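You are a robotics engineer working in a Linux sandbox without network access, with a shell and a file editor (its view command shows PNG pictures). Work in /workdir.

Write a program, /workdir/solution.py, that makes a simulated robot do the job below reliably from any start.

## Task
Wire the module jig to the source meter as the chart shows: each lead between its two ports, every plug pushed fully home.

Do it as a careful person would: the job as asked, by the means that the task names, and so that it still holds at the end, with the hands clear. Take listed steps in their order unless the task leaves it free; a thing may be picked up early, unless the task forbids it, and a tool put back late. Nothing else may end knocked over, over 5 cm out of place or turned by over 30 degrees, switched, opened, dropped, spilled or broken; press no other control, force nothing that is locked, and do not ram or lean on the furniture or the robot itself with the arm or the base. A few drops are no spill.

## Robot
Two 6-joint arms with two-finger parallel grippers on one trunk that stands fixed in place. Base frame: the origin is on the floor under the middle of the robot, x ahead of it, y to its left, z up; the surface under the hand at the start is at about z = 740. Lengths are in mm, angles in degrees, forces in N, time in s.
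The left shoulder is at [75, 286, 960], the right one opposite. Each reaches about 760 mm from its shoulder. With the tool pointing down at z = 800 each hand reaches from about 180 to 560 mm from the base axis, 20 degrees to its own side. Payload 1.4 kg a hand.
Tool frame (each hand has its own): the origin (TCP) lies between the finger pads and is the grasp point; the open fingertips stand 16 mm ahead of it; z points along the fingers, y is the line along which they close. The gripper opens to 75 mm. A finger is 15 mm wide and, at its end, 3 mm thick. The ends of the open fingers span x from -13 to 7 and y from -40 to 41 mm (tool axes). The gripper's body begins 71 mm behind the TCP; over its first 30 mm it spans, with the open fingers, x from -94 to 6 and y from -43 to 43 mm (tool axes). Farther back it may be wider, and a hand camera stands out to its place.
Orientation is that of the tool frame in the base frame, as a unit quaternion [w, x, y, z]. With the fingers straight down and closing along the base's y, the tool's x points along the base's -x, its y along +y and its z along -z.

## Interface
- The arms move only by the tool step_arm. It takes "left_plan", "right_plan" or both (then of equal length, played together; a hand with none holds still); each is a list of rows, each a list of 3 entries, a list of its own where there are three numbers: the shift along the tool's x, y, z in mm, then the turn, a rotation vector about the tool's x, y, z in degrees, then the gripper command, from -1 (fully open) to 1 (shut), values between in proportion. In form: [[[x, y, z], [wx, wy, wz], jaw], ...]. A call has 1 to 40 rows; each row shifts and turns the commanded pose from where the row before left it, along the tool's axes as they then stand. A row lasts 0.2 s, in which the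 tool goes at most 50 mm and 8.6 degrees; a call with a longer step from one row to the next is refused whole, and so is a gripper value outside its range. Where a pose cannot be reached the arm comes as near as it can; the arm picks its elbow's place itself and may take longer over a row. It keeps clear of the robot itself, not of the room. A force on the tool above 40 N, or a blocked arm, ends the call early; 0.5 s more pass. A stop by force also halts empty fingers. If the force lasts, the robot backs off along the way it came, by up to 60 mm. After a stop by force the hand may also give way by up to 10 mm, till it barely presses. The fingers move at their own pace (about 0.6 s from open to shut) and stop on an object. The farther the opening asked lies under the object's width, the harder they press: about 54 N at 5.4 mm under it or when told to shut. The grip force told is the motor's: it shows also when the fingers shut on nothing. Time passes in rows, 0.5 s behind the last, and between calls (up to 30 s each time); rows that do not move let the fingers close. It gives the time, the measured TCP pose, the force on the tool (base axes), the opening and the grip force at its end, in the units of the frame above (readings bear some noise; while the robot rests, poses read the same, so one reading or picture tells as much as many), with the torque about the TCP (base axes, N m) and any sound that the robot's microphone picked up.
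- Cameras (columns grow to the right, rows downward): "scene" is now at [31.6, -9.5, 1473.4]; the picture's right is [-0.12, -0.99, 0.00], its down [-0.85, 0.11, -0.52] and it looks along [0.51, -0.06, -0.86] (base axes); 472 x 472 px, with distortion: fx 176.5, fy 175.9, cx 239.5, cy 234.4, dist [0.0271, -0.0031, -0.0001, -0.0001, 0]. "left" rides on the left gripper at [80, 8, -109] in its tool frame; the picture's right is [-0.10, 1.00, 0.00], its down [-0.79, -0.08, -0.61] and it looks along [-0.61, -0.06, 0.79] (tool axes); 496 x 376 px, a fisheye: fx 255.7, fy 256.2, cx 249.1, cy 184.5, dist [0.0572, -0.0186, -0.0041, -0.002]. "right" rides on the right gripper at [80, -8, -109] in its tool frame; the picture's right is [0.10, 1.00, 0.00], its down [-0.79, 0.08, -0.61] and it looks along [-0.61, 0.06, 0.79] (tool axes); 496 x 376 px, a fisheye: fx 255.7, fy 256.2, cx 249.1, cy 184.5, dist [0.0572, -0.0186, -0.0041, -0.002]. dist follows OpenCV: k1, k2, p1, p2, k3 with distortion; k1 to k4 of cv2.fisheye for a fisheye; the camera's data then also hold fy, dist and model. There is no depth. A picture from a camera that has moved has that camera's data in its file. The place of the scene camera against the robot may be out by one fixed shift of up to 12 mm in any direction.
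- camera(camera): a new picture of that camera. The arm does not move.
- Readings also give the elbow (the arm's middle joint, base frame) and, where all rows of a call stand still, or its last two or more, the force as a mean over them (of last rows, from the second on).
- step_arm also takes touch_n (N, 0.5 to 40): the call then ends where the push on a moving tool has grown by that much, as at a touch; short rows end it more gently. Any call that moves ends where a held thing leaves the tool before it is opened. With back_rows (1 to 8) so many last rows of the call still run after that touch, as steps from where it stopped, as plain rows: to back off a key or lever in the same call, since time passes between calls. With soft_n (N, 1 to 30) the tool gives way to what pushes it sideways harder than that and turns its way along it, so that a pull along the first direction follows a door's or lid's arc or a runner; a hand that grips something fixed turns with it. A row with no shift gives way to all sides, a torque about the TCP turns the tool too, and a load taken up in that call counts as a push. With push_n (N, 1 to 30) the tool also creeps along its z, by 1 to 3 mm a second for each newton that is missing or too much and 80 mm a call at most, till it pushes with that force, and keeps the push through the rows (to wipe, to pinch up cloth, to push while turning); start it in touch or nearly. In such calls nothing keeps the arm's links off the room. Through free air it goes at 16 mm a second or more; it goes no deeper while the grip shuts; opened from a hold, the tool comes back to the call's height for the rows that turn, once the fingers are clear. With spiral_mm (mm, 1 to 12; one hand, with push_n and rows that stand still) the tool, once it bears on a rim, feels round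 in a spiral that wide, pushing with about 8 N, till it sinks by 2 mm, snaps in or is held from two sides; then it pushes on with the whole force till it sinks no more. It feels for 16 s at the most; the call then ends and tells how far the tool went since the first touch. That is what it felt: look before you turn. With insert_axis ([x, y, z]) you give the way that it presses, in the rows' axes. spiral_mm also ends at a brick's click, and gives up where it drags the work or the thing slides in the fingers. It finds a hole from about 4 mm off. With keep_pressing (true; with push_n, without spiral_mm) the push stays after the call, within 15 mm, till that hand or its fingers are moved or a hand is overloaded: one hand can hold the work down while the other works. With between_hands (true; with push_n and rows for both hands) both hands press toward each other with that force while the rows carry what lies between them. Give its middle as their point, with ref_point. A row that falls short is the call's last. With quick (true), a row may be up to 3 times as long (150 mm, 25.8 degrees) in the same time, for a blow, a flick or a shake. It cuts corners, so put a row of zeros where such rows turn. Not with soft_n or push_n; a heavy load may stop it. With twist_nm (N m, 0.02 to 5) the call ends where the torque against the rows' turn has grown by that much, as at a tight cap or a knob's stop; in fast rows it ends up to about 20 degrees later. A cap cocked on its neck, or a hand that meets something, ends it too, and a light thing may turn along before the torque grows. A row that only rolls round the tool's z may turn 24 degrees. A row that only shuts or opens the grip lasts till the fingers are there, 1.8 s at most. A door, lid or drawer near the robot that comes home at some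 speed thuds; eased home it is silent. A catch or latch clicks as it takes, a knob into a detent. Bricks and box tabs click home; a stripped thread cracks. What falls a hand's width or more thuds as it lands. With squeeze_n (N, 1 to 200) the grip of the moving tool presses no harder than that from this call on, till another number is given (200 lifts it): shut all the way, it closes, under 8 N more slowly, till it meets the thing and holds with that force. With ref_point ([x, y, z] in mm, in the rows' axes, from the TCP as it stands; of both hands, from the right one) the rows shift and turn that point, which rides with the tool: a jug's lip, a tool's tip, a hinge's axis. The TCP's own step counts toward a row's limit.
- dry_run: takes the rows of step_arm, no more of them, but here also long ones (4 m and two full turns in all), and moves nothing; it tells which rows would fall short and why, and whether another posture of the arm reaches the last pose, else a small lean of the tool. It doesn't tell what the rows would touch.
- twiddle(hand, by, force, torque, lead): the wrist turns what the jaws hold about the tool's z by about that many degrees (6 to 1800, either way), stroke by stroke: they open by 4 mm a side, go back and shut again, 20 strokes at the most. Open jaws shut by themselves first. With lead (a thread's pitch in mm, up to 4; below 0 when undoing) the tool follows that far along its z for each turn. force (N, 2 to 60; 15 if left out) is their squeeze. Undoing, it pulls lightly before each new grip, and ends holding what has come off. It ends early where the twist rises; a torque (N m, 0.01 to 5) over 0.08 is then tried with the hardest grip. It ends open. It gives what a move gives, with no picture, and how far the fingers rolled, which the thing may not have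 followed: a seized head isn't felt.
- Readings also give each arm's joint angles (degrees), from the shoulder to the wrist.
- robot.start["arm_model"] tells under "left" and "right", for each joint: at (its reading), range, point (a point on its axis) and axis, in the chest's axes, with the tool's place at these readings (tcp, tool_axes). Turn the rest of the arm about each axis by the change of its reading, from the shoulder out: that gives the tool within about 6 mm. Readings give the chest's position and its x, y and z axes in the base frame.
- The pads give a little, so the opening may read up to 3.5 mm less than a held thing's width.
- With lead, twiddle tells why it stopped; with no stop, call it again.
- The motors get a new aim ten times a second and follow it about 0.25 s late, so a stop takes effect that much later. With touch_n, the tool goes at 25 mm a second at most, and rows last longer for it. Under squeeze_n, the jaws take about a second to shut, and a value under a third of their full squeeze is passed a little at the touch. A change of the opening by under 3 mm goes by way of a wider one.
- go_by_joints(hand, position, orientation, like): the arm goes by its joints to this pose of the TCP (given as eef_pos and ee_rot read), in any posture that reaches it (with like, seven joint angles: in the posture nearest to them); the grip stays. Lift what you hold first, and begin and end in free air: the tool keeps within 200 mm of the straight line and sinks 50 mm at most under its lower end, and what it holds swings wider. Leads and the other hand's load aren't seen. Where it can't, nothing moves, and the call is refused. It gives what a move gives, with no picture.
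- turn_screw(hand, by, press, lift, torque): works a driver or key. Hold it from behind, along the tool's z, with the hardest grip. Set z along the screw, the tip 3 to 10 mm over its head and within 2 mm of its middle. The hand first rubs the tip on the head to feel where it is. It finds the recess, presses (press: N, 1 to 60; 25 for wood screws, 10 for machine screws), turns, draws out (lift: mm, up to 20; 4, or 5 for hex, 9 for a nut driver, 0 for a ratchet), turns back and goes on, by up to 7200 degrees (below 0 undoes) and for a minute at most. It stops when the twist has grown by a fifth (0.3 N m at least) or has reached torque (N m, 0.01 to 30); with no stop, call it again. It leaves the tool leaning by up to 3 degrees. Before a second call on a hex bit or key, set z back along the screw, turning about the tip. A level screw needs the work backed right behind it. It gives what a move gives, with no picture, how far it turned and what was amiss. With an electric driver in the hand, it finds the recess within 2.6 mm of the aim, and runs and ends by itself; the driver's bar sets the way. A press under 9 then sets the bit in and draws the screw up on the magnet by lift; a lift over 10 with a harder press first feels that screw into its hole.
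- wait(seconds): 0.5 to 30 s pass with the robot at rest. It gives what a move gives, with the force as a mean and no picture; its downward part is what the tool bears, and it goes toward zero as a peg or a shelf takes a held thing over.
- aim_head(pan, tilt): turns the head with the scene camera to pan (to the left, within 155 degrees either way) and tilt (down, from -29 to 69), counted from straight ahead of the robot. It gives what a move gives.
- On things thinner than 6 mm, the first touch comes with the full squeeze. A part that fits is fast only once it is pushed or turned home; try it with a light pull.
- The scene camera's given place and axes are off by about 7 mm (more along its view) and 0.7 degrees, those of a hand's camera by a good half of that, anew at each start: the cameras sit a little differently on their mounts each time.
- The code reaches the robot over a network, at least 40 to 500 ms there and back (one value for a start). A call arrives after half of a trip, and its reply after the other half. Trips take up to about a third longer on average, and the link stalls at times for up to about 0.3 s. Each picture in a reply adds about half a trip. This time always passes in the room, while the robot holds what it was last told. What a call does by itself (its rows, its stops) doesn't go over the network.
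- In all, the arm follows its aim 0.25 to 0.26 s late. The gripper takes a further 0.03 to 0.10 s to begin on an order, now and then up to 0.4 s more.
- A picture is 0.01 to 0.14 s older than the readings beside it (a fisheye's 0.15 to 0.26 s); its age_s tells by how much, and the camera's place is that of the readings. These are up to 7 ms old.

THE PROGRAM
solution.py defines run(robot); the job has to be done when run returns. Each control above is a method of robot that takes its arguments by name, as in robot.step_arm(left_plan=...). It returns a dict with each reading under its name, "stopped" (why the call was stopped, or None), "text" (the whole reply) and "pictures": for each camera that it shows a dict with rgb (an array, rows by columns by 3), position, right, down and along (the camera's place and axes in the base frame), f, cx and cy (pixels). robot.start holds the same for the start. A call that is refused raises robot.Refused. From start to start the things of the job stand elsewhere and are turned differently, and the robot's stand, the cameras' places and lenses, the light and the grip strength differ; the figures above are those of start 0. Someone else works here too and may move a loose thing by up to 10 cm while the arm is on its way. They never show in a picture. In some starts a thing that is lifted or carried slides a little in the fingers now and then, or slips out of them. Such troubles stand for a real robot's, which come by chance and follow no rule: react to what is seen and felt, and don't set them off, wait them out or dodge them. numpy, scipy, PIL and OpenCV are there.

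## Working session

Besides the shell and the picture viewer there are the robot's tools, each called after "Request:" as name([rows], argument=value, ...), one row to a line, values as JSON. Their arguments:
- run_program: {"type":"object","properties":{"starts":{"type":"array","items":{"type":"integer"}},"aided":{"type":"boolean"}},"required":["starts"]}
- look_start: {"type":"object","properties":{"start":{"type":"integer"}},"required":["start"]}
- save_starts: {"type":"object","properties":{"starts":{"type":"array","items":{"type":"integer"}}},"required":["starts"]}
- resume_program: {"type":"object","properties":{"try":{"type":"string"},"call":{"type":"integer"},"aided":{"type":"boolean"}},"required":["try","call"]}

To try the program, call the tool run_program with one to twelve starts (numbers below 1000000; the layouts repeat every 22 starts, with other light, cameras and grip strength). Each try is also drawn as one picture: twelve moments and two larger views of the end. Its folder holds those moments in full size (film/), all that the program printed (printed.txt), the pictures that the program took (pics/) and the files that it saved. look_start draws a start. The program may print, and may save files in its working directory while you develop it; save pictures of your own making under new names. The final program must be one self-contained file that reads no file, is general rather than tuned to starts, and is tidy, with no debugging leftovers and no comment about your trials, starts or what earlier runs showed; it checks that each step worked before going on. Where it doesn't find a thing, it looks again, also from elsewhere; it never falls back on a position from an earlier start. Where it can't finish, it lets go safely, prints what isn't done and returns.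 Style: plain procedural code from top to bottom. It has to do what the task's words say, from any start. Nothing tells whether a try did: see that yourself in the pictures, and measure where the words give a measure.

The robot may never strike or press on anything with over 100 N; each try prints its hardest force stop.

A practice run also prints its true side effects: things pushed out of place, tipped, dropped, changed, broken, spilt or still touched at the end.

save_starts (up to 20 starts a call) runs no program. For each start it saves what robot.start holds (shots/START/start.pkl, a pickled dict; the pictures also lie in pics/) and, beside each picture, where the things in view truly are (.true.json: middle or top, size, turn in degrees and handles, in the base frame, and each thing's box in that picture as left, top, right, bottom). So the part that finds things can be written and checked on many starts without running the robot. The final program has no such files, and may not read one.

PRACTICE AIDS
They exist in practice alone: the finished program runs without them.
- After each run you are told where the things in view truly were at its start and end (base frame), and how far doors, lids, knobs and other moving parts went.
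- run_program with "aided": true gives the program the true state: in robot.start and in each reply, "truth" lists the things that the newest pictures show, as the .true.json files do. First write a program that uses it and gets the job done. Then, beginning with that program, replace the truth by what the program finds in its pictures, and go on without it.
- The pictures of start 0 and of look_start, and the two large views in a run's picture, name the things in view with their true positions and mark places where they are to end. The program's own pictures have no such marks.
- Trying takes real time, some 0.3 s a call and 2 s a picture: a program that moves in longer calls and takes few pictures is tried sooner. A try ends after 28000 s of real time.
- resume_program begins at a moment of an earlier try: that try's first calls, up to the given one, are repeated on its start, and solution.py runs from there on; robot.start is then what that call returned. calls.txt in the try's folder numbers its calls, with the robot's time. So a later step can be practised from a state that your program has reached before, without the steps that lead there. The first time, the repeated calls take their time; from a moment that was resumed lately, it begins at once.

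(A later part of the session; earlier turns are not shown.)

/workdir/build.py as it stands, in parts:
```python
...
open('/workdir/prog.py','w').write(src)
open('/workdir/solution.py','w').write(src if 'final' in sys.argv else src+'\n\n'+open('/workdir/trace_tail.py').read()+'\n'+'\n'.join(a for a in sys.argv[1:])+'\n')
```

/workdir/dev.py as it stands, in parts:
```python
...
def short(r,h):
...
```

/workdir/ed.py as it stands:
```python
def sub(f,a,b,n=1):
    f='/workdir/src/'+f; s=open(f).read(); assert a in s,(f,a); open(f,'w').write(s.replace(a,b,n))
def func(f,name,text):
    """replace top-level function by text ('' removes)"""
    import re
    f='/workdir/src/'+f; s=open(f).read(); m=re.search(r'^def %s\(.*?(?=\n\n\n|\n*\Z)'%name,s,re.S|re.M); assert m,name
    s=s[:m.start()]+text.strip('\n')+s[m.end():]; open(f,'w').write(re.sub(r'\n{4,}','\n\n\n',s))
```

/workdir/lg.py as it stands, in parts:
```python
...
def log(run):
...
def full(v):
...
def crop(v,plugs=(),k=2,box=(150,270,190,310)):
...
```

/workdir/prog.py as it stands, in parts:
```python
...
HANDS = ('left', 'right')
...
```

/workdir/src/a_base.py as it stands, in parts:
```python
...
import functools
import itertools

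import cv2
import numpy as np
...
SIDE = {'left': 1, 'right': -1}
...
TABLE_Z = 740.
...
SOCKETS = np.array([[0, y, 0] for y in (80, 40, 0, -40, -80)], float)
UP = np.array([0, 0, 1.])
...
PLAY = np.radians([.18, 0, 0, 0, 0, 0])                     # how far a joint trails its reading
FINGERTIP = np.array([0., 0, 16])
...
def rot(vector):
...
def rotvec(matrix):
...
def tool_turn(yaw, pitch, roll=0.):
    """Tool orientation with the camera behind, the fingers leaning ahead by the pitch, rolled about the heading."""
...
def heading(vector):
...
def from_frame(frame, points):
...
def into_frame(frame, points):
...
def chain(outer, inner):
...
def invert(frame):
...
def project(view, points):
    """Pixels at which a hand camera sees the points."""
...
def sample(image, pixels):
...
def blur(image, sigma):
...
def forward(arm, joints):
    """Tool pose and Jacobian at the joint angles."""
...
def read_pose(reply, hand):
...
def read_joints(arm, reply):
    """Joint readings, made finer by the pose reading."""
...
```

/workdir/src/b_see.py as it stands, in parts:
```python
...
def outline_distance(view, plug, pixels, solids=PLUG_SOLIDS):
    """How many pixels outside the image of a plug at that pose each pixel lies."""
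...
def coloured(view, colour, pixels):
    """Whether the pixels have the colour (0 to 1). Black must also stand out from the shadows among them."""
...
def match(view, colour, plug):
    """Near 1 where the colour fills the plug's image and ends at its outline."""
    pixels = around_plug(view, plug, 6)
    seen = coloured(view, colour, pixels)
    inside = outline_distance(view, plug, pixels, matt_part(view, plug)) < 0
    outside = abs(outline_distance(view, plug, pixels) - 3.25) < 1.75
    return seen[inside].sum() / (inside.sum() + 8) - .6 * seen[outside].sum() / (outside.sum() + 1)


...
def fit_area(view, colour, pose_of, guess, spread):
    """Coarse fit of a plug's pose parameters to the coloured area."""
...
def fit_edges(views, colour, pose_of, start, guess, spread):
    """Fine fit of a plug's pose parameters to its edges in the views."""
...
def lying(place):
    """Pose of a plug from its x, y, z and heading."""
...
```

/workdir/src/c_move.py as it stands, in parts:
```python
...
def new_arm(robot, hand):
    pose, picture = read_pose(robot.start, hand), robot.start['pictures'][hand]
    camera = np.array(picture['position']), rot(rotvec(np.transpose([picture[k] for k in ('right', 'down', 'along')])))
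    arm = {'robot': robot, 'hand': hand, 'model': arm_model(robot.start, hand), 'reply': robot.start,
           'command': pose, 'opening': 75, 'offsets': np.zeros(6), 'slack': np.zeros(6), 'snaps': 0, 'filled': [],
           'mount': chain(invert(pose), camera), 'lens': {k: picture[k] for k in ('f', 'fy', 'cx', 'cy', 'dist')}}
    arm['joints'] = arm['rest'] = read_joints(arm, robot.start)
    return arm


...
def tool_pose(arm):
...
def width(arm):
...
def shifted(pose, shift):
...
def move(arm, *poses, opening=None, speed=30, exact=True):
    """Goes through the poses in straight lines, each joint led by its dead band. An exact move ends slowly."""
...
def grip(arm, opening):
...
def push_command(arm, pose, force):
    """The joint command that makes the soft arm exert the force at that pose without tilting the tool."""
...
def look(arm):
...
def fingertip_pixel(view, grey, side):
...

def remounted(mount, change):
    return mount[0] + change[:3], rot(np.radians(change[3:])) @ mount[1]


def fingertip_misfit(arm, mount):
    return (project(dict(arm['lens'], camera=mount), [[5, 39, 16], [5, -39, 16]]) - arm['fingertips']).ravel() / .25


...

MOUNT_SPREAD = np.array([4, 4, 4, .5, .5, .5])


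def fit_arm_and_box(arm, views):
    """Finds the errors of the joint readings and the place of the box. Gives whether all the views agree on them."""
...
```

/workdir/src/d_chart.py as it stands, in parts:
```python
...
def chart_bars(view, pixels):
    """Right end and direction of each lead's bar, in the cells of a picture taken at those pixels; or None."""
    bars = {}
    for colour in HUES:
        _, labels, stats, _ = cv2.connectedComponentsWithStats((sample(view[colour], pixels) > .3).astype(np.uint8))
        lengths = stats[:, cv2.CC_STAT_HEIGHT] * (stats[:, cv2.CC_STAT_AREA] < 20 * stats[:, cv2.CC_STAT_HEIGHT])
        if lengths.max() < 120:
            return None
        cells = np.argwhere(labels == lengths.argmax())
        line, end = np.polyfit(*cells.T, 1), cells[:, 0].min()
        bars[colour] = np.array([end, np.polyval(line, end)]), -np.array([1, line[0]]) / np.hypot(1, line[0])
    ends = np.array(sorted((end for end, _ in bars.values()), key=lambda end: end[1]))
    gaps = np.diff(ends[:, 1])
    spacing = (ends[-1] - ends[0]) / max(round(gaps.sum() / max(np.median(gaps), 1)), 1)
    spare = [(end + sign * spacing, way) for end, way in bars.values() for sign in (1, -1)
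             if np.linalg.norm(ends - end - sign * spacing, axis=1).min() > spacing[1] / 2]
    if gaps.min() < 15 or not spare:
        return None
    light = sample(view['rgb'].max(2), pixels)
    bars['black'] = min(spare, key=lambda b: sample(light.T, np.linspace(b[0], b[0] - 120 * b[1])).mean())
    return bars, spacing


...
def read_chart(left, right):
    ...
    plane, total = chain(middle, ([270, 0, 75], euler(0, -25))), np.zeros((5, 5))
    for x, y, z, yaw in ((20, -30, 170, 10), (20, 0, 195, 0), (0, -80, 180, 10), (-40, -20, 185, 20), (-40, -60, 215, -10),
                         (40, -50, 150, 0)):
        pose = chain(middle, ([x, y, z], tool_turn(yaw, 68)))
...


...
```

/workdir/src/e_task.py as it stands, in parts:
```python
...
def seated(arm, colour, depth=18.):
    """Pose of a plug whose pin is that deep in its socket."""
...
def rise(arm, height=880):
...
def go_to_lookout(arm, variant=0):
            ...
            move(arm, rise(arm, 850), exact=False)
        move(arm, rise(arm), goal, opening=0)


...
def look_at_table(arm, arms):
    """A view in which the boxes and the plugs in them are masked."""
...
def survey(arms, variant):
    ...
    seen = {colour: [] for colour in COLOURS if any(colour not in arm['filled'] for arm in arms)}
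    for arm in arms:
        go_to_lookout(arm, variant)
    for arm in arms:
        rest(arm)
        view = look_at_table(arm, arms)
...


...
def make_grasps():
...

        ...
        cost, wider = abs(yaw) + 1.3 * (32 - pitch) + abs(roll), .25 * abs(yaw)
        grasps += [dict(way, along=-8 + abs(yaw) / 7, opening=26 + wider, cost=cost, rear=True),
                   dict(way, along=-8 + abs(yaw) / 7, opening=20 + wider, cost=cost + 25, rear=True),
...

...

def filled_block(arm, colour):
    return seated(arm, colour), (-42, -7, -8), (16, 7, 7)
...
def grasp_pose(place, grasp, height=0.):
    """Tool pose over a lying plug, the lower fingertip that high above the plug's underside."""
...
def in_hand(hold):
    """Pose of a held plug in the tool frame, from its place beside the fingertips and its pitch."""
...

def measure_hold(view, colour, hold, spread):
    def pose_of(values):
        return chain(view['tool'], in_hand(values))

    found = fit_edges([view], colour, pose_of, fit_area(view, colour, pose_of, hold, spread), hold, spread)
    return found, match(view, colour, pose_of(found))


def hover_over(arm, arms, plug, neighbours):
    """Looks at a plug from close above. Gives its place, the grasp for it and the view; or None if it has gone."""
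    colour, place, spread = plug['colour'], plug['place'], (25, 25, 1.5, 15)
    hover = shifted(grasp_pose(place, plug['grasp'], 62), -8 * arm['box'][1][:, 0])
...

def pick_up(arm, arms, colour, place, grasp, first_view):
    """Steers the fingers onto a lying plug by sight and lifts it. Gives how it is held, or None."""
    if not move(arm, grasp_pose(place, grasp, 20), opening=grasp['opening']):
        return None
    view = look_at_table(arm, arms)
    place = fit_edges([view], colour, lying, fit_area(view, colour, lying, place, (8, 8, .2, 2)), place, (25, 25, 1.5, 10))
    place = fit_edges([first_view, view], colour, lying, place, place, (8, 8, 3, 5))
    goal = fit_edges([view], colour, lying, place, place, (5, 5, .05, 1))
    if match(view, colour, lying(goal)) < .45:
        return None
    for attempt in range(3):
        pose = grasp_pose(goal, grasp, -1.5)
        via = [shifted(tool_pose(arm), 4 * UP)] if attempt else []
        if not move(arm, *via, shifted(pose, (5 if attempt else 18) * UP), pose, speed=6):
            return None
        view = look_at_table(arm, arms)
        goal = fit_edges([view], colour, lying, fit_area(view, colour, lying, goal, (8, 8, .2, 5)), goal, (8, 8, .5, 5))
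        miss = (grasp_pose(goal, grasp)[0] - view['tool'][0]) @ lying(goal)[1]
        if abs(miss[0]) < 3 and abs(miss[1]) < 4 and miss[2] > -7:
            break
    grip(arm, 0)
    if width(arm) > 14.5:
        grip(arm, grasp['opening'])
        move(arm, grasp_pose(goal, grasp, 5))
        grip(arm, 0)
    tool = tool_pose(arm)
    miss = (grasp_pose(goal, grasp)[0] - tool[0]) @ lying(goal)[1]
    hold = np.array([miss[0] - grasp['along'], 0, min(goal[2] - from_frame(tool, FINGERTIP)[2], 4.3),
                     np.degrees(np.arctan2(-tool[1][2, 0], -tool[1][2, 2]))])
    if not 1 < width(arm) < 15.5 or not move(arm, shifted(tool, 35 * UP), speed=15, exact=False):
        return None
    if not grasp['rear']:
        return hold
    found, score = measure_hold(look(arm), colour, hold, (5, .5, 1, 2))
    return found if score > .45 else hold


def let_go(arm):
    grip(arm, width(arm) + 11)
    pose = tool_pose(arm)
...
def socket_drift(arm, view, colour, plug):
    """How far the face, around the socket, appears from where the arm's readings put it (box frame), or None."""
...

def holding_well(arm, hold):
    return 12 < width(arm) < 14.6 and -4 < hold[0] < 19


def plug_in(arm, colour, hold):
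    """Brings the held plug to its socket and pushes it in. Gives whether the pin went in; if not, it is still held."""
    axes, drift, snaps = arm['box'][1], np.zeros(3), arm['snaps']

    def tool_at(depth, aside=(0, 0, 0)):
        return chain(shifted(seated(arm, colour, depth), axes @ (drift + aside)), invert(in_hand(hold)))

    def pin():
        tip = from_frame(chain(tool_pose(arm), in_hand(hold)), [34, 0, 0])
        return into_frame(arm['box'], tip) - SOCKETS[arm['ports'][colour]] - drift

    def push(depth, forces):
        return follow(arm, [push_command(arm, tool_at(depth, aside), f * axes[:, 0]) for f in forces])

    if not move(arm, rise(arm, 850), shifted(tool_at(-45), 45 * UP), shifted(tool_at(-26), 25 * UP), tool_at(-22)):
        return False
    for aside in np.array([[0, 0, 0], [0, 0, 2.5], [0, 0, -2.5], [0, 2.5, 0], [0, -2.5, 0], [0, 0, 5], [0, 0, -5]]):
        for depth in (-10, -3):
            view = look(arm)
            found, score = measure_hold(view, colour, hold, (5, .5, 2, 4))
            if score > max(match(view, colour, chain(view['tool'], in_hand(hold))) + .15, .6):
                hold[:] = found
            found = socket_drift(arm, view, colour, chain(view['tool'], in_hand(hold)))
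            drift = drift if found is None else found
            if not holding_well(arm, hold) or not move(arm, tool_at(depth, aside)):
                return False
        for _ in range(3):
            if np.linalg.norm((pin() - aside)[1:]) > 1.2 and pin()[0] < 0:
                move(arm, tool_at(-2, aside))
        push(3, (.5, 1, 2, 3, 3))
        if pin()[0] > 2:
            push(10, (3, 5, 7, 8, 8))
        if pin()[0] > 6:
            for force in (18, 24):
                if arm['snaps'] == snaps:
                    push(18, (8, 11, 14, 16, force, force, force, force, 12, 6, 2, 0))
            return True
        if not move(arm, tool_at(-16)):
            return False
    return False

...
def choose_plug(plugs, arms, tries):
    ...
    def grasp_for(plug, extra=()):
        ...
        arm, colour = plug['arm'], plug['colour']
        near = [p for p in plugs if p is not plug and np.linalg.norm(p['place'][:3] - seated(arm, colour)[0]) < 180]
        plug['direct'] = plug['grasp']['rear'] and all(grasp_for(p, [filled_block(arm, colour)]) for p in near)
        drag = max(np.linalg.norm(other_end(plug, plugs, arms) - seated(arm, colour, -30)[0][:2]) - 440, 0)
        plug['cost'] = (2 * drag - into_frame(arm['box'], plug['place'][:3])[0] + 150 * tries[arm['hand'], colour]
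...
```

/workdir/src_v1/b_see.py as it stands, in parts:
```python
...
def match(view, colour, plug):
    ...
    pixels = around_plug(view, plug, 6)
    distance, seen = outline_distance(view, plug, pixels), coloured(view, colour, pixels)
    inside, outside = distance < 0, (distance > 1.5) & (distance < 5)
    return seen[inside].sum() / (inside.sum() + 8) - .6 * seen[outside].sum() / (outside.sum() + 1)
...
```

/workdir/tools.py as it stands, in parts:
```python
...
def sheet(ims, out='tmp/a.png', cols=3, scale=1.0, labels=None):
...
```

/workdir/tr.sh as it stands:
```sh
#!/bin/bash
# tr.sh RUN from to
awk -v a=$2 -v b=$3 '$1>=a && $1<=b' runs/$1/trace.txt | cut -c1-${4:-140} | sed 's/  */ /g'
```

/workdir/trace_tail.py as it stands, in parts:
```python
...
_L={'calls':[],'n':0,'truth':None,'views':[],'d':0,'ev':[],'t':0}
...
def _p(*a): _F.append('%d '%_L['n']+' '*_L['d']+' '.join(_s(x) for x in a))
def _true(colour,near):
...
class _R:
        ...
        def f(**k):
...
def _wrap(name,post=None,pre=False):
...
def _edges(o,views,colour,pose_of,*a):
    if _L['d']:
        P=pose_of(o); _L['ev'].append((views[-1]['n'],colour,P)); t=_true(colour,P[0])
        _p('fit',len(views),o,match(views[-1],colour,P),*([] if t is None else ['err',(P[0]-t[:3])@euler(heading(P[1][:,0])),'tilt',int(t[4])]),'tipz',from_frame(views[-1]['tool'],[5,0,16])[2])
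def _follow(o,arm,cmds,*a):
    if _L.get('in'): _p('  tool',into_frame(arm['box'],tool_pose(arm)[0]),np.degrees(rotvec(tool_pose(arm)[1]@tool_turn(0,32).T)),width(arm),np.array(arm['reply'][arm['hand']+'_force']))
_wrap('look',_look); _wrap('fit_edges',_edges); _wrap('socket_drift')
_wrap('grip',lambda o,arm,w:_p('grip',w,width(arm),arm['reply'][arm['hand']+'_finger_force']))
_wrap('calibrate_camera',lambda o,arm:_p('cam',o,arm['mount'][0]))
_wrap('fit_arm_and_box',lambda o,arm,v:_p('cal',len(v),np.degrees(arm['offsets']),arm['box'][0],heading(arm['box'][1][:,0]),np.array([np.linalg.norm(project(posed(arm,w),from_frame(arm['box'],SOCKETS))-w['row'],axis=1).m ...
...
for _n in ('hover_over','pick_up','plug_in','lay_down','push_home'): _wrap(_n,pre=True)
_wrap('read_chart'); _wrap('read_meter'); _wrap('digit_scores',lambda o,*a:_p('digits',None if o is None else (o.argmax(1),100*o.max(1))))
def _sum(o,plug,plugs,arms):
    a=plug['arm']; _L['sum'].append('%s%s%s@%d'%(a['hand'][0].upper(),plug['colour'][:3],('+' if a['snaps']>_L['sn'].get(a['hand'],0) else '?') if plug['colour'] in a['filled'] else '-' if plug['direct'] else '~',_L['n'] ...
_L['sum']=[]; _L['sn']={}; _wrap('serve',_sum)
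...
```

```bash
cd /workdir
python - <<'E'
from ed import *
C='c_move.py'; D='d_chart.py'; T='e_task.py'
func(C,'follow','''
def take_readings(arm, reply, command):
    joints = read_joints(arm, reply)
    arm['heard'].update(sound for sound in ('snap', 'pop') if re.search(rf'heard:.*\\b{sound}', reply['text']))
    arm.update(reply=reply, command=command, joints=joints, slack=np.clip(arm['slack'] + joints - arm['joints'], -PLAY, PLAY))


def renew_command(arm):
    """Makes the commanded pose known again after rows that fell short."""
    hand, reply = arm['hand'], arm['reply']
    try:
        answer = arm['robot'].go_by_joints(hand=hand, position=reply[hand + '_eef_pos'], orientation=reply[hand + '_ee_rot'],
                                           like=reply[hand + '_joint angles'])
    except arm['robot'].Refused:
        answer = reply
    take_readings(arm, answer, read_pose(reply, hand))


def follow(arm, commands):
    """Plays joint commands, one a row. Gives whether they all ran."""
    rows, poses, pose = [], [], arm['command']
    for command in np.clip(commands, *(arm['model']['range'] + np.radians([[1], [-1]]))):
        goal = forward(arm, command)[0]
        shift, turn = goal[0] - pose[0], rotvec(pose[1].T @ goal[1])
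        count = int(max(np.linalg.norm(shift) / 48, np.degrees(np.linalg.norm(turn)) / 8.4)) + 1
        for _ in range(count):
            rows.append([(shift @ pose[1] / count).tolist(), np.degrees(turn / count).tolist(),
                         1 - arm['opening'] / 37.5])
            pose = pose[0] + shift / count, pose[1] @ rot(turn / count)
            poses.append(pose)
    for first in range(0, len(rows), 40):
        reply = arm['robot'].step_arm(**{arm['hand'] + '_plan': rows[first:first + 40]})
        take_readings(arm, reply, read_pose(reply, arm['hand']) if reply['stopped'] else poses[first:first + 40][-1])
        if reply['stopped']:
            return False
        if 'short by' in reply['text']:
            renew_command(arm)
            return False
    return True
''')
sub('a_base.py','import itertools\n','import itertools\nimport re\n')
sub(C,"'snaps': 0, 'filled': [],","'filled': [],\n           'heard': collections.Counter(),")
func(C,'calibrate_camera','''
def agreed(pixels):
    """The mean of the first two sightings that agree, or None."""
    return next(((a + b) / 2 for a, b in itertools.combinations(pixels, 2) if np.linalg.norm(a - b) < .8), None)


def calibrate_camera(arm):
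    """Finds how the camera truly sits by the open fingertips, seen against the far wall."""
    side, sightings = SIDE[arm['hand']], []

    def remounted(change):
        return arm['mount'][0] + change[:3], rot(np.radians(change[3:])) @ arm['mount'][1]

    def misfit(change):
        expected = project(dict(arm['lens'], camera=remounted(change)), [[5, 39, 16], [5, -39, 16]])
        return np.r_[(expected - tips).ravel() / .25, change / [4, 4, 4, .5, .5, .5]]

    for yaw, pitch, z in ((-10, 70, 1040), (0, 70, 1060), (-20, 68, 1060), (8, 66, 1080), (-10, 64, 1100), (0, 66, 1010),
                          (0, 0, 950), (-15, 0, 930)):
        move(arm, (np.array([370, 220 * side, z]), tool_turn(yaw * side, pitch)), opening=75, exact=False)
        view = look(arm)
        sightings.append([fingertip_pixel(view, blur(view['rgb'].max(2), .5), finger) for finger in (1, -1)])
        tips = [agreed(pixels) for pixels in zip(*sightings[::-1])]
        if all(tip is not None for tip in tips):
            fit = least_squares(misfit, np.zeros(6))
            if fit.cost < 12:
                arm['mount'] = remounted(fit.x)
                return True
    return False
''')
func(C,'remounted',''); func(C,'fingertip_misfit','')
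sub(C,"MOUNT_SPREAD = np.array([4, 4, 4, .5, .5, .5])\n\n\n","")
sub(D,'''((20, -30, 170, 10), (20, 0, 195, 0), (0, -80, 180, 10), (-40, -20, 185, 20), (-40, -60, 215, -10),
                         (40, -50, 150, 0))''','''((10, -30, 140, 5), (-40, -20, 145, 10), (20, -60, 125, 0), (-40, -70, 165, 15), (-80, -20, 130, -5),
                         (40, -10, 155, 0))''')
sub(D,"    light = sample(view['rgb'].max(2), pixels)\n","    light = 255 - sample((255 - view['rgb'].max(2)) * view['open'], pixels)\n")
sub(T,"move(arm, rise(arm), goal, opening=0)","move(arm, rise(arm), goal, opening=26)")
sub('b_see.py','''    return seen[inside].sum() / (inside.sum() + 8) - .6 * seen[outside].sum() / (outside.sum() + 1)''','''    filled = seen[distance < 0].sum()
    return filled / (filled + (1 - seen[inside]).sum() + 8) - .6 * seen[outside].sum() / (outside.sum() + 1)''')
sub('b_see.py','''    seen = coloured(view, colour, pixels)
    inside =''','''    distance, seen = outline_distance(view, plug, pixels), coloured(view, colour, pixels)
    inside =''')
sub('b_see.py','abs(outline_distance(view, plug, pixels) - 3.25)','abs(distance - 3.25)')
sub(T,'along=-8 + abs(yaw) / 7','along=-9 + abs(yaw) / 6',2)
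func(T,'measure_hold','''
def measure_hold(view, colour, hold, spread):
    """How the plug now lies in the fingers. It is looked for farther from the known hold only if it is not there."""
    def pose_of(values):
        return chain(view['tool'], in_hand(values))

    wide = (8, .5, 3, 8)
    near = fit_edges([view], colour, pose_of, hold, hold, spread)
    far = fit_edges([view], colour, pose_of, fit_area(view, colour, pose_of, hold, wide), hold, wide)
    return far if match(view, colour, pose_of(far)) > max(match(view, colour, pose_of(near)) + .2, .65) else near
''')
func(T,'pick_up','''
def pick_up(arm, arms, colour, place, grasp, first_view):
    """Steers the fingers onto a lying plug by sight and lifts it. Gives how it is held, or None."""
    if not move(arm, grasp_pose(place, grasp, 20), opening=grasp['opening']):
        return None
    view = look_at_table(arm, arms)
    place = fit_edges([view], colour, lying, fit_area(view, colour, lying, place, (8, 8, .2, 2)), place, (25, 25, 1.5, 10))
    place = fit_edges([first_view, view], colour, lying, place, place, (8, 8, 3, 5))
    place[2] = max(place[2], TABLE_Z + 6.5)
    place = fit_edges([view], colour, lying, place, place, (5, 5, .05, 1))
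    if match(view, colour, lying(place)) < .45:
        return None
    for attempt in range(3):
        pose = grasp_pose(place, grasp, -2)
        via = [shifted(tool_pose(arm), 4 * UP)] if attempt else []
        if not move(arm, *via, shifted(pose, (5 if attempt else 18) * UP), pose, speed=6):
            return None
        view = look_at_table(arm, arms)
        place = fit_edges([view], colour, lying, fit_area(view, colour, lying, place, (3, 3, .1, 3)), place, (5, 5, .1, 5))
        miss = (grasp_pose(place, grasp)[0] - view['tool'][0]) @ lying(place)[1]
        if abs(miss[0]) < 4 and abs(miss[1]) < 4 and miss[2] > -7:
            break
    for height in (0, 5):
        if height:
            move(arm, grasp_pose(place, grasp, 1), speed=10)
            grip(arm, grasp['opening'])
            move(arm, grasp_pose(place, grasp, height))
        grip(arm, 0)
        tool = tool_pose(arm)
        if not move(arm, shifted(tool, 25 * UP), speed=12, exact=False) or width(arm) < 1:
            return None
        if width(arm) < 14.6:
            tips = into_frame(lying(place), from_frame(tool, FINGERTIP))
            hold = np.array([-tips[0], 0, min(-tips[2], 4.3), heading(-tool[1][2, ::-2])])
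            return measure_hold(look(arm), colour, hold, (5, .5, .7, 1.5)) if grasp['rear'] else hold
    move(arm, tool, speed=10)
    return None
''')
sub(T,"grip(arm, width(arm) + 11)","grip(arm, max(width(arm) + 11, 18))")
sub(T,"-4 < hold[0] < 19","0 < hold[0] < 18 and hold[2] > -9 and 10 < hold[3] < 40")
func(T,'plug_in','''
def plug_in(arm, colour, hold):
    """Brings the held plug to its socket and pushes it in. Gives whether it went in; if not, it is still held."""
    axes, drift, snaps = arm['box'][1], np.zeros(3), arm['heard']['snap']

    def tool_at(depth, aside=(0, 0, 0)):
        return chain(shifted(seated(arm, colour, depth), axes @ (drift + aside)), invert(in_hand(hold)))

    def pin():
        tip = from_frame(chain(tool_pose(arm), in_hand(hold)), [34, 0, 0])
        return into_frame(arm['box'], tip) - SOCKETS[arm['ports'][colour]] - drift

    def sight():
        view = look(arm)
        hold[:] = measure_hold(view, colour, hold, (.5, .2, .2, .5))
        found = socket_drift(arm, view, colour, chain(view['tool'], in_hand(hold)))
        drift[:] = drift if found is None else found
        return holding_well(arm, hold)

    def push(depth, forces):
        return follow(arm, [push_command(arm, tool_at(depth, aside), f * axes[:, 0]) for f in forces])

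    if not move(arm, rise(arm, 850), shifted(tool_at(-45), 45 * UP), shifted(tool_at(-22), 25 * UP), tool_at(-16)):
        return False
    for aside in PROBES:
        for attempt in range(4):
            if not sight():
                return False
            if attempt and np.linalg.norm((pin() - aside)[1:]) < 1.2:
                break
            if not move(arm, tool_at(attempt - 7, aside)):
                return False
        push(3, (.5, 1, 2, 3, 3))
        if pin()[0] > 1:
            push(10, (3, 5, 7, 8, 8))
        for force, least in ((18, 7), (24, 11)):
            if arm['heard']['snap'] == snaps and pin()[0] > least:
                push(18, (8, 11, 14, 16, force, force, force, force, 12, 6, 2, 0))
        if arm['heard']['snap'] > snaps or pin()[0] > 12:
            return True
        if not move(arm, tool_at(-14)):
            return False
    return False
''')
sub(T,"def holding_well","PROBES = np.array([[0, 0, 0], [0, 0, -2.5], [0, 0, 2.5], [0, 2.5, 0], [0, -2.5, 0], [0, 0, -5], [0, 0, 5]])\n\n\ndef holding_well")
sub(T,'''        plug['direct'] = plug['grasp']['rear'] and all(grasp_for(p, [filled_block(arm, colour)]) for p in near)
''','''        after = [(p['grasp'], grasp_for(p, [filled_block(arm, colour, 55)])) for p in near]
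        plug['direct'] = plug['grasp']['rear'] and all(new and new['cost'] < max(old['cost'] + 5, 40) for old, new in after)
''')
sub(T,"near = [p for p in plugs if p is not plug and","near = [p for p in options if p is not plug and")
func(T,'filled_block','''
def filled_block(arm, colour, tail=40):
    return seated(arm, colour), (-tail, -7, -8), (16, 7, 7)
''')
sub(T,"    for arm in arms:\n        for y in (40, -40):\n            move(arm, chain(arm['box'], ([-45, y, 70], tool_turn(0, 8))))","    for arm in arms:\n        renew_command(arm)\n        for y in (40, -40):\n            move(arm, chain(arm['box'], ([-35, y, 75], tool_turn(0, 12))))")
s=open('trace_tail.py').read().replace("a['snaps']","a['heard']['snap']")
s=s.replace("def _follow(o,arm,cmds,*a):\n","def _follow(o,arm,cmds,*a):\n    _L.setdefault('fo',[]).append((_L['n'],arm['hand'],[f.name for f in _tb.extract_stack()[-5:-2]],np.array(cmds),arm['joints'],o))\n")
s=s.replace("_wrap('read_chart');","_wrap('read_chart'); _wrap('measure_hold'); _wrap('renew_command',lambda o,arm:_p('renew',arm['reply']['text'][:200],arm['command'][0]));")
s=s.replace("    if _L['d']:\n","    if _L['d'] and _tb.extract_stack()[-3].name!='measure_hold':\n")
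s=s.replace("_wrap('measure_hold');","_wrap('measure_hold',lambda o,v,c,*a:(_L['ev'].append((v['n'],c,chain(v['tool'],in_hand(o)))),_p('hold',o,match(v,c,_L['ev'][-1][2]),_true(c,_L['ev'][-1][2][0]))));")
open('trace_tail.py','w').write(s)
E
python build.py "ROUNDS=16" && python -c "import prog"
```

```text
(no output)
```

Request:
run_program(starts=[0,1,3,10], aided=true)

```text
start 0: the program ran to its end; ended at 1962 s after 1092 calls; force stops 0; side effects: none; picture: runs/015_start0/film.png
truly, at the start (base frame, mm): red lead middle [473.0, -157.0, 743.0]; red plug middle [498.0, 102.0, 747.0], turned -99.0 degrees; red plug middle [447.0, -416.0, 747.0], turned 83.0 degrees; yellow lead middle [356.0, 18.0, 743.0]; yellow plug middle [359.0, 273.0, 747.0], turned -89.0 degrees; yellow plug middle [332.0, -235.0, 747.0], turned 120.0 degrees; blue lead middle [471.0, -37.0, 743.0]; blue plug middle [504.0, 221.0, 747.0], turned -118.0 degrees; blue plug middle [441.0, -295.0, 747.0], turned 83.0 degrees; black lead middle [342.0, -78.0, 743.0]; black plug middle [324.0, 175.0, 747.0], turned -108.0 degrees; black plug middle [353.0, -328.0, 747.0], turned 44.0 degrees; green lead middle [507.0, 55.0, 743.0]; green plug middle [518.0, 315.0, 747.0], turned -84.0 degrees; green plug middle [496.0, -205.0, 747.0], turned 88.0 degrees
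truly, at the end (base frame, mm): red lead middle [445.0, -4.0, 764.0]; red plug middle [525.0, 183.0, 796.0], turned 77.0 degrees; red plug middle [525.0, -197.0, 796.0], turned -102.0 degrees; yellow lead middle [423.0, 10.0, 761.0]; yellow plug middle [525.0, 143.0, 796.0], turned 172.0 degrees; yellow plug middle [525.0, -157.0, 796.0], turned 118.0 degrees; blue lead middle [425.0, -92.0, 751.0]; blue plug middle [439.0, 143.0, 748.0], turned 121.0 degrees; blue plug middle [525.0, -277.0, 796.0], turned 98.0 degrees; black lead middle [411.0, -127.0, 759.0]; black plug middle [369.0, 122.0, 747.0], turned 147.0 degrees; black plug middle [525.0, -317.0, 796.0], turned -140.0 degrees; green lead middle [444.0, -59.0, 764.0]; green plug middle [525.0, 23.0, 796.0], turned -102.0 degrees; green plug middle [525.0, -237.0, 796.0], turned -90.0 degrees
filled [['green', 'red', 'yellow'], ['green', 'red', 'blue', 'yellow', 'black']]
Lgre+@101 Rgre+@133 Lblu-@228 Rred+@254 Rblu+@278 Lblu-@374 Lred-@468 Lyel-@564 Ryel+@588 Lred+@649 Lbla-@735 Rbla+@759 Lbla-@836 Lyel+@891 Lblu-@981 Lbla-@1077 t=1961 OUT: blu(439,143,748) bla(369,122,747)

start 1: the program ran to its end; ended at 1738 s after 1009 calls; force stops 0; side effects: none; picture: runs/015_start1/film.png
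truly, at the start (base frame, mm): red lead middle [362.0, -30.0, 743.0]; red plug middle [362.0, 230.0, 747.0], turned -91.0 degrees; red plug middle [359.0, -290.0, 747.0], turned 88.0 degrees; yellow lead middle [280.0, 49.0, 743.0]; yellow plug middle [287.0, 309.0, 747.0], turned -93.0 degrees; yellow plug middle [271.0, -211.0, 747.0], turned 86.0 degrees; blue lead middle [419.0, 93.0, 743.0]; blue plug middle [430.0, 352.0, 747.0], turned -92.0 degrees; blue plug middle [406.0, -167.0, 747.0], turned 88.0 degrees; black lead middle [400.0, -5.0, 743.0]; black plug middle [379.0, 252.0, 747.0], turned -72.0 degrees; black plug middle [392.0, -265.0, 747.0], turned 88.0 degrees; green lead middle [343.0, 98.0, 743.0]; green plug middle [347.0, 358.0, 747.0], turned -92.0 degrees; green plug middle [339.0, -162.0, 747.0], turned 89.0 degrees
truly, at the end (base frame, mm): red lead middle [395.0, 85.0, 767.0]; red plug middle [475.0, 283.0, 796.0], turned 126.0 degrees; red plug middle [475.0, -97.0, 796.0], turned -105.0 degrees; yellow lead middle [364.0, 74.0, 753.0]; yellow plug middle [475.0, 243.0, 796.0], turned 128.0 degrees; yellow plug middle [385.0, -176.0, 747.0], turned -129.0 degrees; blue lead middle [419.0, 2.0, 758.0]; blue plug middle [475.0, 203.0, 796.0], turned 123.0 degrees; blue plug middle [475.0, -177.0, 796.0], turned 67.0 degrees; black lead middle [393.0, -26.0, 762.0]; black plug middle [475.0, 163.0, 796.0], turned -96.0 degrees; black plug middle [475.0, -217.0, 796.0], turned -135.0 degrees; green lead middle [388.0, -56.0, 762.0]; green plug middle [475.0, 123.0, 796.0], turned 179.0 degrees; green plug middle [475.0, -137.0, 796.0], turned 111.0 degrees
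filled [['blue', 'green', 'black', 'red', 'yellow'], ['red', 'blue', 'black', 'green']]
Rred+@108 Lred-@124 Lblu+@152 Rblu+@217 Lgre+@246 Rgre-@333 Rbla+@357 Lbla+@381 Lred+@409 Rgre-@505 Ryel-@601 Lyel+@634 Ryel-@736 Rgre+@809 Ryel-@905 Ryel-@994 t=1737 OUT: yel(385,-176,747)

start 3: the program ran to its end; ended at 817 s after 429 calls; force stops 0; side effects: wi red a is still touched; wi red lead is still touched; picture: runs/015_start3/film.png
truly, at the start (base frame, mm): red lead middle [370.0, -94.0, 743.0]; red plug middle [359.0, 166.0, 747.0], turned -77.0 degrees; red plug middle [380.0, -353.0, 747.0], turned 91.0 degrees; yellow lead middle [282.0, -17.0, 743.0]; yellow plug middle [282.0, 243.0, 747.0], turned -91.0 degrees; yellow plug middle [281.0, -277.0, 747.0], turned 88.0 degrees; blue lead middle [402.0, 111.0, 743.0]; blue plug middle [401.0, 367.0, 747.0], turned -156.0 degrees; blue plug middle [390.0, -146.0, 747.0], turned 85.0 degrees; black lead middle [419.0, -10.0, 743.0]; black plug middle [438.0, 250.0, 747.0], turned -92.0 degrees; black plug middle [398.0, -269.0, 747.0], turned 85.0 degrees; green lead middle [404.0, 131.0, 744.0]; green plug middle [449.0, 386.0, 747.0], turned -120.0 degrees; green plug middle [338.0, -119.0, 747.0], turned -119.0 degrees
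truly, at the end (base frame, mm): red lead middle [362.0, 34.0, 850.0]; red plug middle [297.0, 246.0, 955.0], turned 4.0 degrees; red plug middle [474.0, -147.0, 796.0], turned -92.0 degrees; yellow lead middle [360.0, 46.0, 767.0]; yellow plug middle [475.0, 193.0, 796.0], turned 138.0 degrees; yellow plug middle [475.0, -107.0, 796.0], turned 90.0 degrees; blue lead middle [408.0, -23.0, 768.0]; blue plug middle [475.0, 153.0, 796.0], turned 134.0 degrees; blue plug middle [475.0, -227.0, 796.0], turned -91.0 degrees; black lead middle [398.0, -90.0, 763.0]; black plug middle [474.0, 113.0, 796.0], turned 102.0 degrees; black plug middle [475.0, -267.0, 796.0], turned 130.0 degrees; green lead middle [378.0, -22.0, 776.0]; green plug middle [475.0, 73.0, 796.0], turned -96.0 degrees; green plug middle [475.0, -187.0, 796.0], turned -90.0 degrees
filled [['green', 'black', 'blue', 'yellow'], ['black', 'red', 'yellow', 'blue', 'green']]
Lgre+@77 Lbla+@123 Rbla+@147 Lblu+@176 Rblu-@194 Rred+@218 Lred-@236 Lred-@244 Rblu-@264 Ryel+@292 Lyel+@322 Lred-@330 Rblu+@359 Rgre~@377 Rgre+@406 Lred-@414 t=816 OUT: red(297,246,955)

start 10: the program ran to its end; ended at 1344 s after 813 calls; force stops 0; side effects: none; picture: runs/015_start10/film.png
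truly, at the start (base frame, mm): red lead middle [393.0, -169.0, 743.0]; red plug middle [365.0, 89.0, 747.0], turned -78.0 degrees; red plug middle [436.0, -425.0, 747.0], turned 118.0 degrees; yellow lead middle [289.0, 4.0, 743.0]; yellow plug middle [291.0, 264.0, 747.0], turned -91.0 degrees; yellow plug middle [286.0, -256.0, 747.0], turned 87.0 degrees; blue lead middle [441.0, 20.0, 743.0]; blue plug middle [460.0, 279.0, 747.0], turned -164.0 degrees; blue plug middle [378.0, -227.0, 749.0], turned 154.0 degrees; black lead middle [353.0, -141.0, 743.0]; black plug middle [326.0, 117.0, 747.0], turned -85.0 degrees; black plug middle [380.0, -400.0, 747.0], turned 95.0 degrees; green lead middle [407.0, -67.0, 743.0]; green plug middle [373.0, 190.0, 747.0], turned -80.0 degrees; green plug middle [437.0, -325.0, 747.0], turned 99.0 degrees
truly, at the end (base frame, mm): red lead middle [404.0, -9.0, 764.0]; red plug middle [475.0, 183.0, 796.0], turned 90.0 degrees; red plug middle [475.0, -197.0, 796.0], turned 109.0 degrees; yellow lead middle [376.0, -19.0, 770.0]; yellow plug middle [475.0, 143.0, 796.0], turned 97.0 degrees; yellow plug middle [475.0, -157.0, 796.0], turned 128.0 degrees; blue lead middle [390.0, -84.0, 767.0]; blue plug middle [475.0, 103.0, 796.0], turned 90.0 degrees; blue plug middle [475.0, -277.0, 796.0], turned -114.0 degrees; black lead middle [391.0, -124.0, 766.0]; black plug middle [475.0, 63.0, 796.0], turned 127.0 degrees; black plug middle [475.0, -317.0, 796.0], turned -139.0 degrees; green lead middle [388.0, -125.0, 769.0]; green plug middle [475.0, 23.0, 796.0], turned -106.0 degrees; green plug middle [475.0, -237.0, 796.0], turned -119.0 degrees
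filled [['green', 'red', 'black', 'yellow', 'blue'], ['red', 'black', 'green', 'yellow', 'blue']]
Lblu-@136 Lgre+@220 Rgre~@238 Rred+@266 Lred+@297 Rbla+@320 Rgre+@346 Lbla+@432 Lyel-@528 Ryel+@552 Lyel+@618 Rblu-@704 Lblu-@716 Rblu+@744 Lblu+@798 t=1344 OUT:
```

```bash
cd /workdir && ./tr.sh 015_start0 6 20 | tail -2; ./tr.sh 015_start0 144 172 | grep -v pick_up; python - <<'E'
from lg import *
ims=[];lab=[]
for run,a in (('015_start0',146),('015_start1',520),('015_start10',60)):
  L=log(run); ns=[n for n in L['V'] if n>a and L['V'][n]['opening']<15][:6]
  for n in ns:
    v=full(L['V'][n]); P=[e[2] for e in L['ev'] if e[0]==n][-1:]
    c=project(v,from_frame(v['tool'],FINGERTIP)); r,q=int(375-c[1]),int(495-c[0])
    ims.append(crop(v,P,4,(r-52,r+16,q-25,q+25))); lab.append(n)
sheet(ims,cols=6,labels=lab)
E
```

```text
18 cal 6 [-0.0 0.2 0.5 3.3 -1.9 -1.7] [520.3 96.5 795.9] -0.82 [2.8 0.5 0.9 0.7 0.8 0.9]
20 cal 7 [-0.0 0.2 0.5 3.4 -2.0 -1.9] [519.6 96.0 795.7] -0.98 [2.9 0.7 0.8 0.8 0.8 0.8 0.8]
145 fit 1 [484.0 211.1 746.5 78.4] 0.94 err [-13.5 16.6 -0.5] tilt 90 tipz 742.11
146 grip 0 13.60 53.60
148 hold [12.7 -0.0 1.6 29.6] 0.92 [503.0 222.0 772.0 78.7 92.0]
148 plug_in L blue [12.7 -0.0 1.6 29.6] t=280
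149 tool [-69.7 1.8 14.0] [-0.2 2.1 -0.9] 13.60 [0.8 -0.8 1.6]
150 hold [12.7 -0.0 1.5 29.5] 0.82 [489.0 102.0 799.0 -1.8 90.0]
150 socket_drift -> [0.0 2.0 -0.5]
151 tool [-63.2 1.5 12.6] [-0.0 2.5 -1.3] 13.60 [-4.2 2.2 0.7]
152 hold [12.5 -0.1 1.5 29.5] 0.76 [497.0 104.0 797.0 -1.8 90.0]
152 socket_drift -> [0.0 -0.5 -0.5]
153 tool [-60.3 -0.0 12.9] [0.2 2.4 -0.8] 13.60 [-2.8 3.6 -0.3]
154 hold [12.5 -0.1 1.5 29.3] 0.75 [499.0 103.0 798.0 0.0 90.0]
154 socket_drift -> [0.0 -0.5 -0.5]
155 tool [-60.0 -1.0 12.5] [0.1 2.7 -1.2] 13.60 [-4.2 1.7 0.5]
156 hold [12.5 -0.2 1.5 29.3] 0.78 [500.0 102.0 797.0 0.0 90.0]
156 socket_drift -> [0.0 -0.5 -0.5]
157 tool [-51.5 -3.0 14.4] [0.1 2.3 -1.0] 13.60 [-7.2 1.9 0.8]
158 tool [-49.6 -1.9 14.2] [0.5 2.8 -0.8] 13.60 [-14.6 1.7 2.4]
159 tool [-70.0 -2.3 9.5] [-0.2 3.2 -1.0] 13.60 [3.5 -1.3 -1.0]
160 hold [12.4 -0.2 1.5 29.2] 0.89 [489.0 101.0 792.0 -1.8 89.0]
160 socket_drift -> [0.0 -1.0 2.0]
161 tool [-62.4 0.1 13.3] [0.4 2.7 -1.1] 13.60 [-4.3 1.7 1.0]
162 hold [12.3 -0.2 1.5 29.1] 0.76 [497.0 103.0 798.0 0.0 90.0]
162 socket_drift -> [0.0 0.0 0.0]
163 tool [-60.4 -1.6 13.1] [0.0 2.6 -1.3] 13.60 [-3.7 0.4 0.5]
164 hold [12.3 -0.3 1.5 29.1] 0.78 [500.0 101.0 797.0 -1.8 90.0]
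164 socket_drift -> [0.0 -0.5 -0.5]
165 tool [-59.7 -2.5 11.2] [-0.4 2.7 -1.1] 13.60 [-3.3 2.6 0.7]
166 hold [12.3 -0.3 1.5 29.1] 0.81 [500.0 100.0 796.0 -1.8 90.0]
166 socket_drift -> [0.0 -0.5 0.0]
167 tool [-58.8 -0.7 11.0] [0.2 2.8 -1.3] 13.60 [-4.5 1.6 1.3]
168 tool [-51.6 -3.2 12.6] [0.1 2.5 -1.1] 13.60 [-6.8 1.5 0.8]
169 tool [-49.4 -1.9 13.4] [0.4 3.1 -0.9] 13.60 [-15.3 2.0 1.3]
170 tool [-68.5 0.3 10.3] [0.4 3.1 -0.7] 13.60 [4.5 -0.7 -1.4]
171 hold [12.3 -0.3 1.5 29.1] 0.83 [491.0 104.0 793.0 0.0 89.0]
171 socket_drift -> [0.0 -0.5 2.0]
172 tool [-62.1 -1.1 17.5] [0.0 3.1 -1.2] 13.60 [-4.1 2.3 0.2]
```

View /workdir/tmp/a.png

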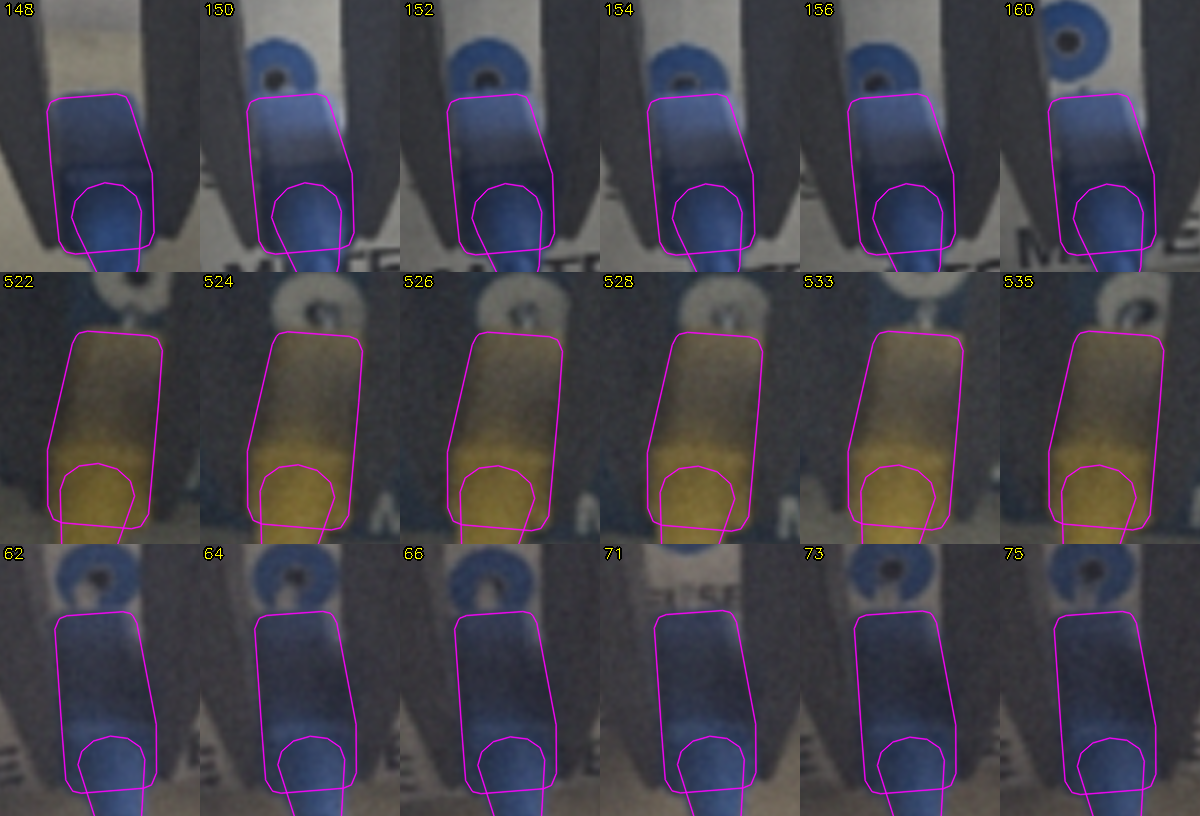

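```bash
cd /workdir && cat > t14.py <<'E'
from lg import *
np.set_printoptions(precision=2)
for run in sys.argv[1:]:
    L=log(run)
    for hand in HANDS:
        F=[f for f in L['fo'] if f[1]==hand]; R=[]
        for p,f in zip(F,F[1:]):
            if 'plug_in' in f[2] and 'move' in f[2] and len(f[3])<14 and f[5]:
                R.append((np.degrees(f[3][-1]-f[4]),np.degrees(f[4]-p[4])))
        R=np.array(R); e,d=R[:,0],R[:,1]
        med=lambda m:np.array([np.median(e[m[:,j],j]) if m[:,j].any() else np.nan for j in range(6)])
        sd=lambda m:np.array([np.std(e[m[:,j],j]) if m[:,j].any() else np.nan for j in range(6)])
        hi,lo=med(d>.15),med(d<-.15)
        print(run[4:],hand[0],len(R),'band',(hi-lo)/2,'mid',(hi+lo)/2,'sd',(sd(d>.15)+sd(d<-.15))/2)
E
python t14.py 015_start{0,1,3,10} 2>/dev/null; python - <<'E'
from lg import *
np.set_printoptions(precision=2)
L=log('015_start0'); F=[f for f in L['fo'] if f[1]=='left']
for p,f in zip(F,F[1:]):
    if 150<f[0]<169: print(f[0],len(f[3]),'cmd-q0',np.degrees(f[3][-1]-p[4]),'moved',np.degrees(f[4]-p[4]))
E
```

```text
start0 l 304 band [0.41 1.41 0.99 0.8  0.5  0.62] mid [-0.29  0.18 -0.66  0.12 -0.13 -0.06] sd [0.14 0.31 0.82 0.69 0.19 0.15]
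start0 r 9 band [0.4  1.43 1.09 0.75 0.68 0.72] mid [-0.   -0.36 -0.01 -0.04  0.02  0.02] sd [0.07 0.05 0.12 0.28 0.05 0.13]
start1 l 15 band [0.39 1.14  nan 0.86 0.63 0.64] mid [ 0.05 -0.23   nan -0.01  0.17  0.21] sd [0.13 0.12  nan 0.16 0.1  0.1 ]
start1 r 265 band [0.44 1.43 0.95 0.97 0.56 0.48] mid [-0.1   0.26 -0.1  -0.53  0.08 -0.34] sd [0.15 0.22 0.37 0.63 0.18 0.25]
start3 l 20 band [0.39 1.39 0.98 0.87 0.57 0.6 ] mid [ 0.09 -0.37 -0.06 -0.25  0.06  0.03] sd [0.1  0.12 0.15 0.29 0.17 0.17]
start3 r 13 band [0.54  nan  nan  nan 0.64 0.66] mid [0.14  nan  nan  nan 0.1  0.09] sd [0.11  nan  nan  nan 0.2  0.17]
start10 l 163 band [0.4  1.35 0.89 0.72 0.52 0.5 ] mid [ 0.12  0.36 -0.71  0.    0.15  0.1 ] sd [0.21 0.29 0.34 0.26 0.2  0.17]
start10 r 35 band [0.32 1.27 0.93 0.82 0.53 0.59] mid [ 0.05 -0.15 -0.02 -0.48  0.03 -0.01] sd [0.12 0.13 0.18 0.18 0.19 0.11]
151 8 cmd-q0 [-1.32  2.72 -3.53  1.92 -1.   -1.4 ] moved [-0.83  1.45 -2.22  1.08 -0.43 -0.79]
153 6 cmd-q0 [ 0.83  1.71 -2.12  1.33  0.93  1.11] moved [ 0.52  0.61 -1.1   0.6   0.57  0.49]
155 6 cmd-q0 [-0.92  1.33 -1.47  1.04 -1.19 -0.95] moved [-0.42  0.26 -0.41  0.3  -0.47 -0.3 ]
157 5 cmd-q0 [-1.07  2.04 -3.92 -2.99  1.02 -0.39] moved [-0.21  1.13 -2.29  0.79  0.19 -0.09]
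158 5 cmd-q0 [-2.02  1.53 -4.73 -9.23  2.7  -0.71] moved [-0.19  0.67 -1.31  1.3   0.11 -0.09]
159 10 cmd-q0 [ 1.62 -4.33  6.69 -3.85 -0.76  1.59] moved [ 1.41 -2.68  5.73 -2.78 -0.39  1.2 ]
161 8 cmd-q0 [-1.37  1.77 -2.94  1.55  0.81 -1.5 ] moved [-0.87  0.43 -1.6   0.79  0.41 -0.9 ]
163 6 cmd-q0 [-0.7   1.69 -1.41 -1.21 -1.16 -0.77] moved [-0.04  0.26 -0.31 -0.3  -0.31 -0.1 ]
165 6 cmd-q0 [-0.66  1.67 -1.35 -0.93 -0.84  0.82] moved [-0.11  0.4  -0.19 -0.19 -0.4   0.29]
167 6 cmd-q0 [-0.62  1.39 -1.51  1.21  0.95 -1.04] moved [-0.07  0.21 -0.34  0.37  0.39 -0.5 ]
168 5 cmd-q0 [-1.05  1.98 -3.77 -2.99  0.91 -0.21] moved [-0.12  1.02 -2.05  0.73  0.09  0.01]
```

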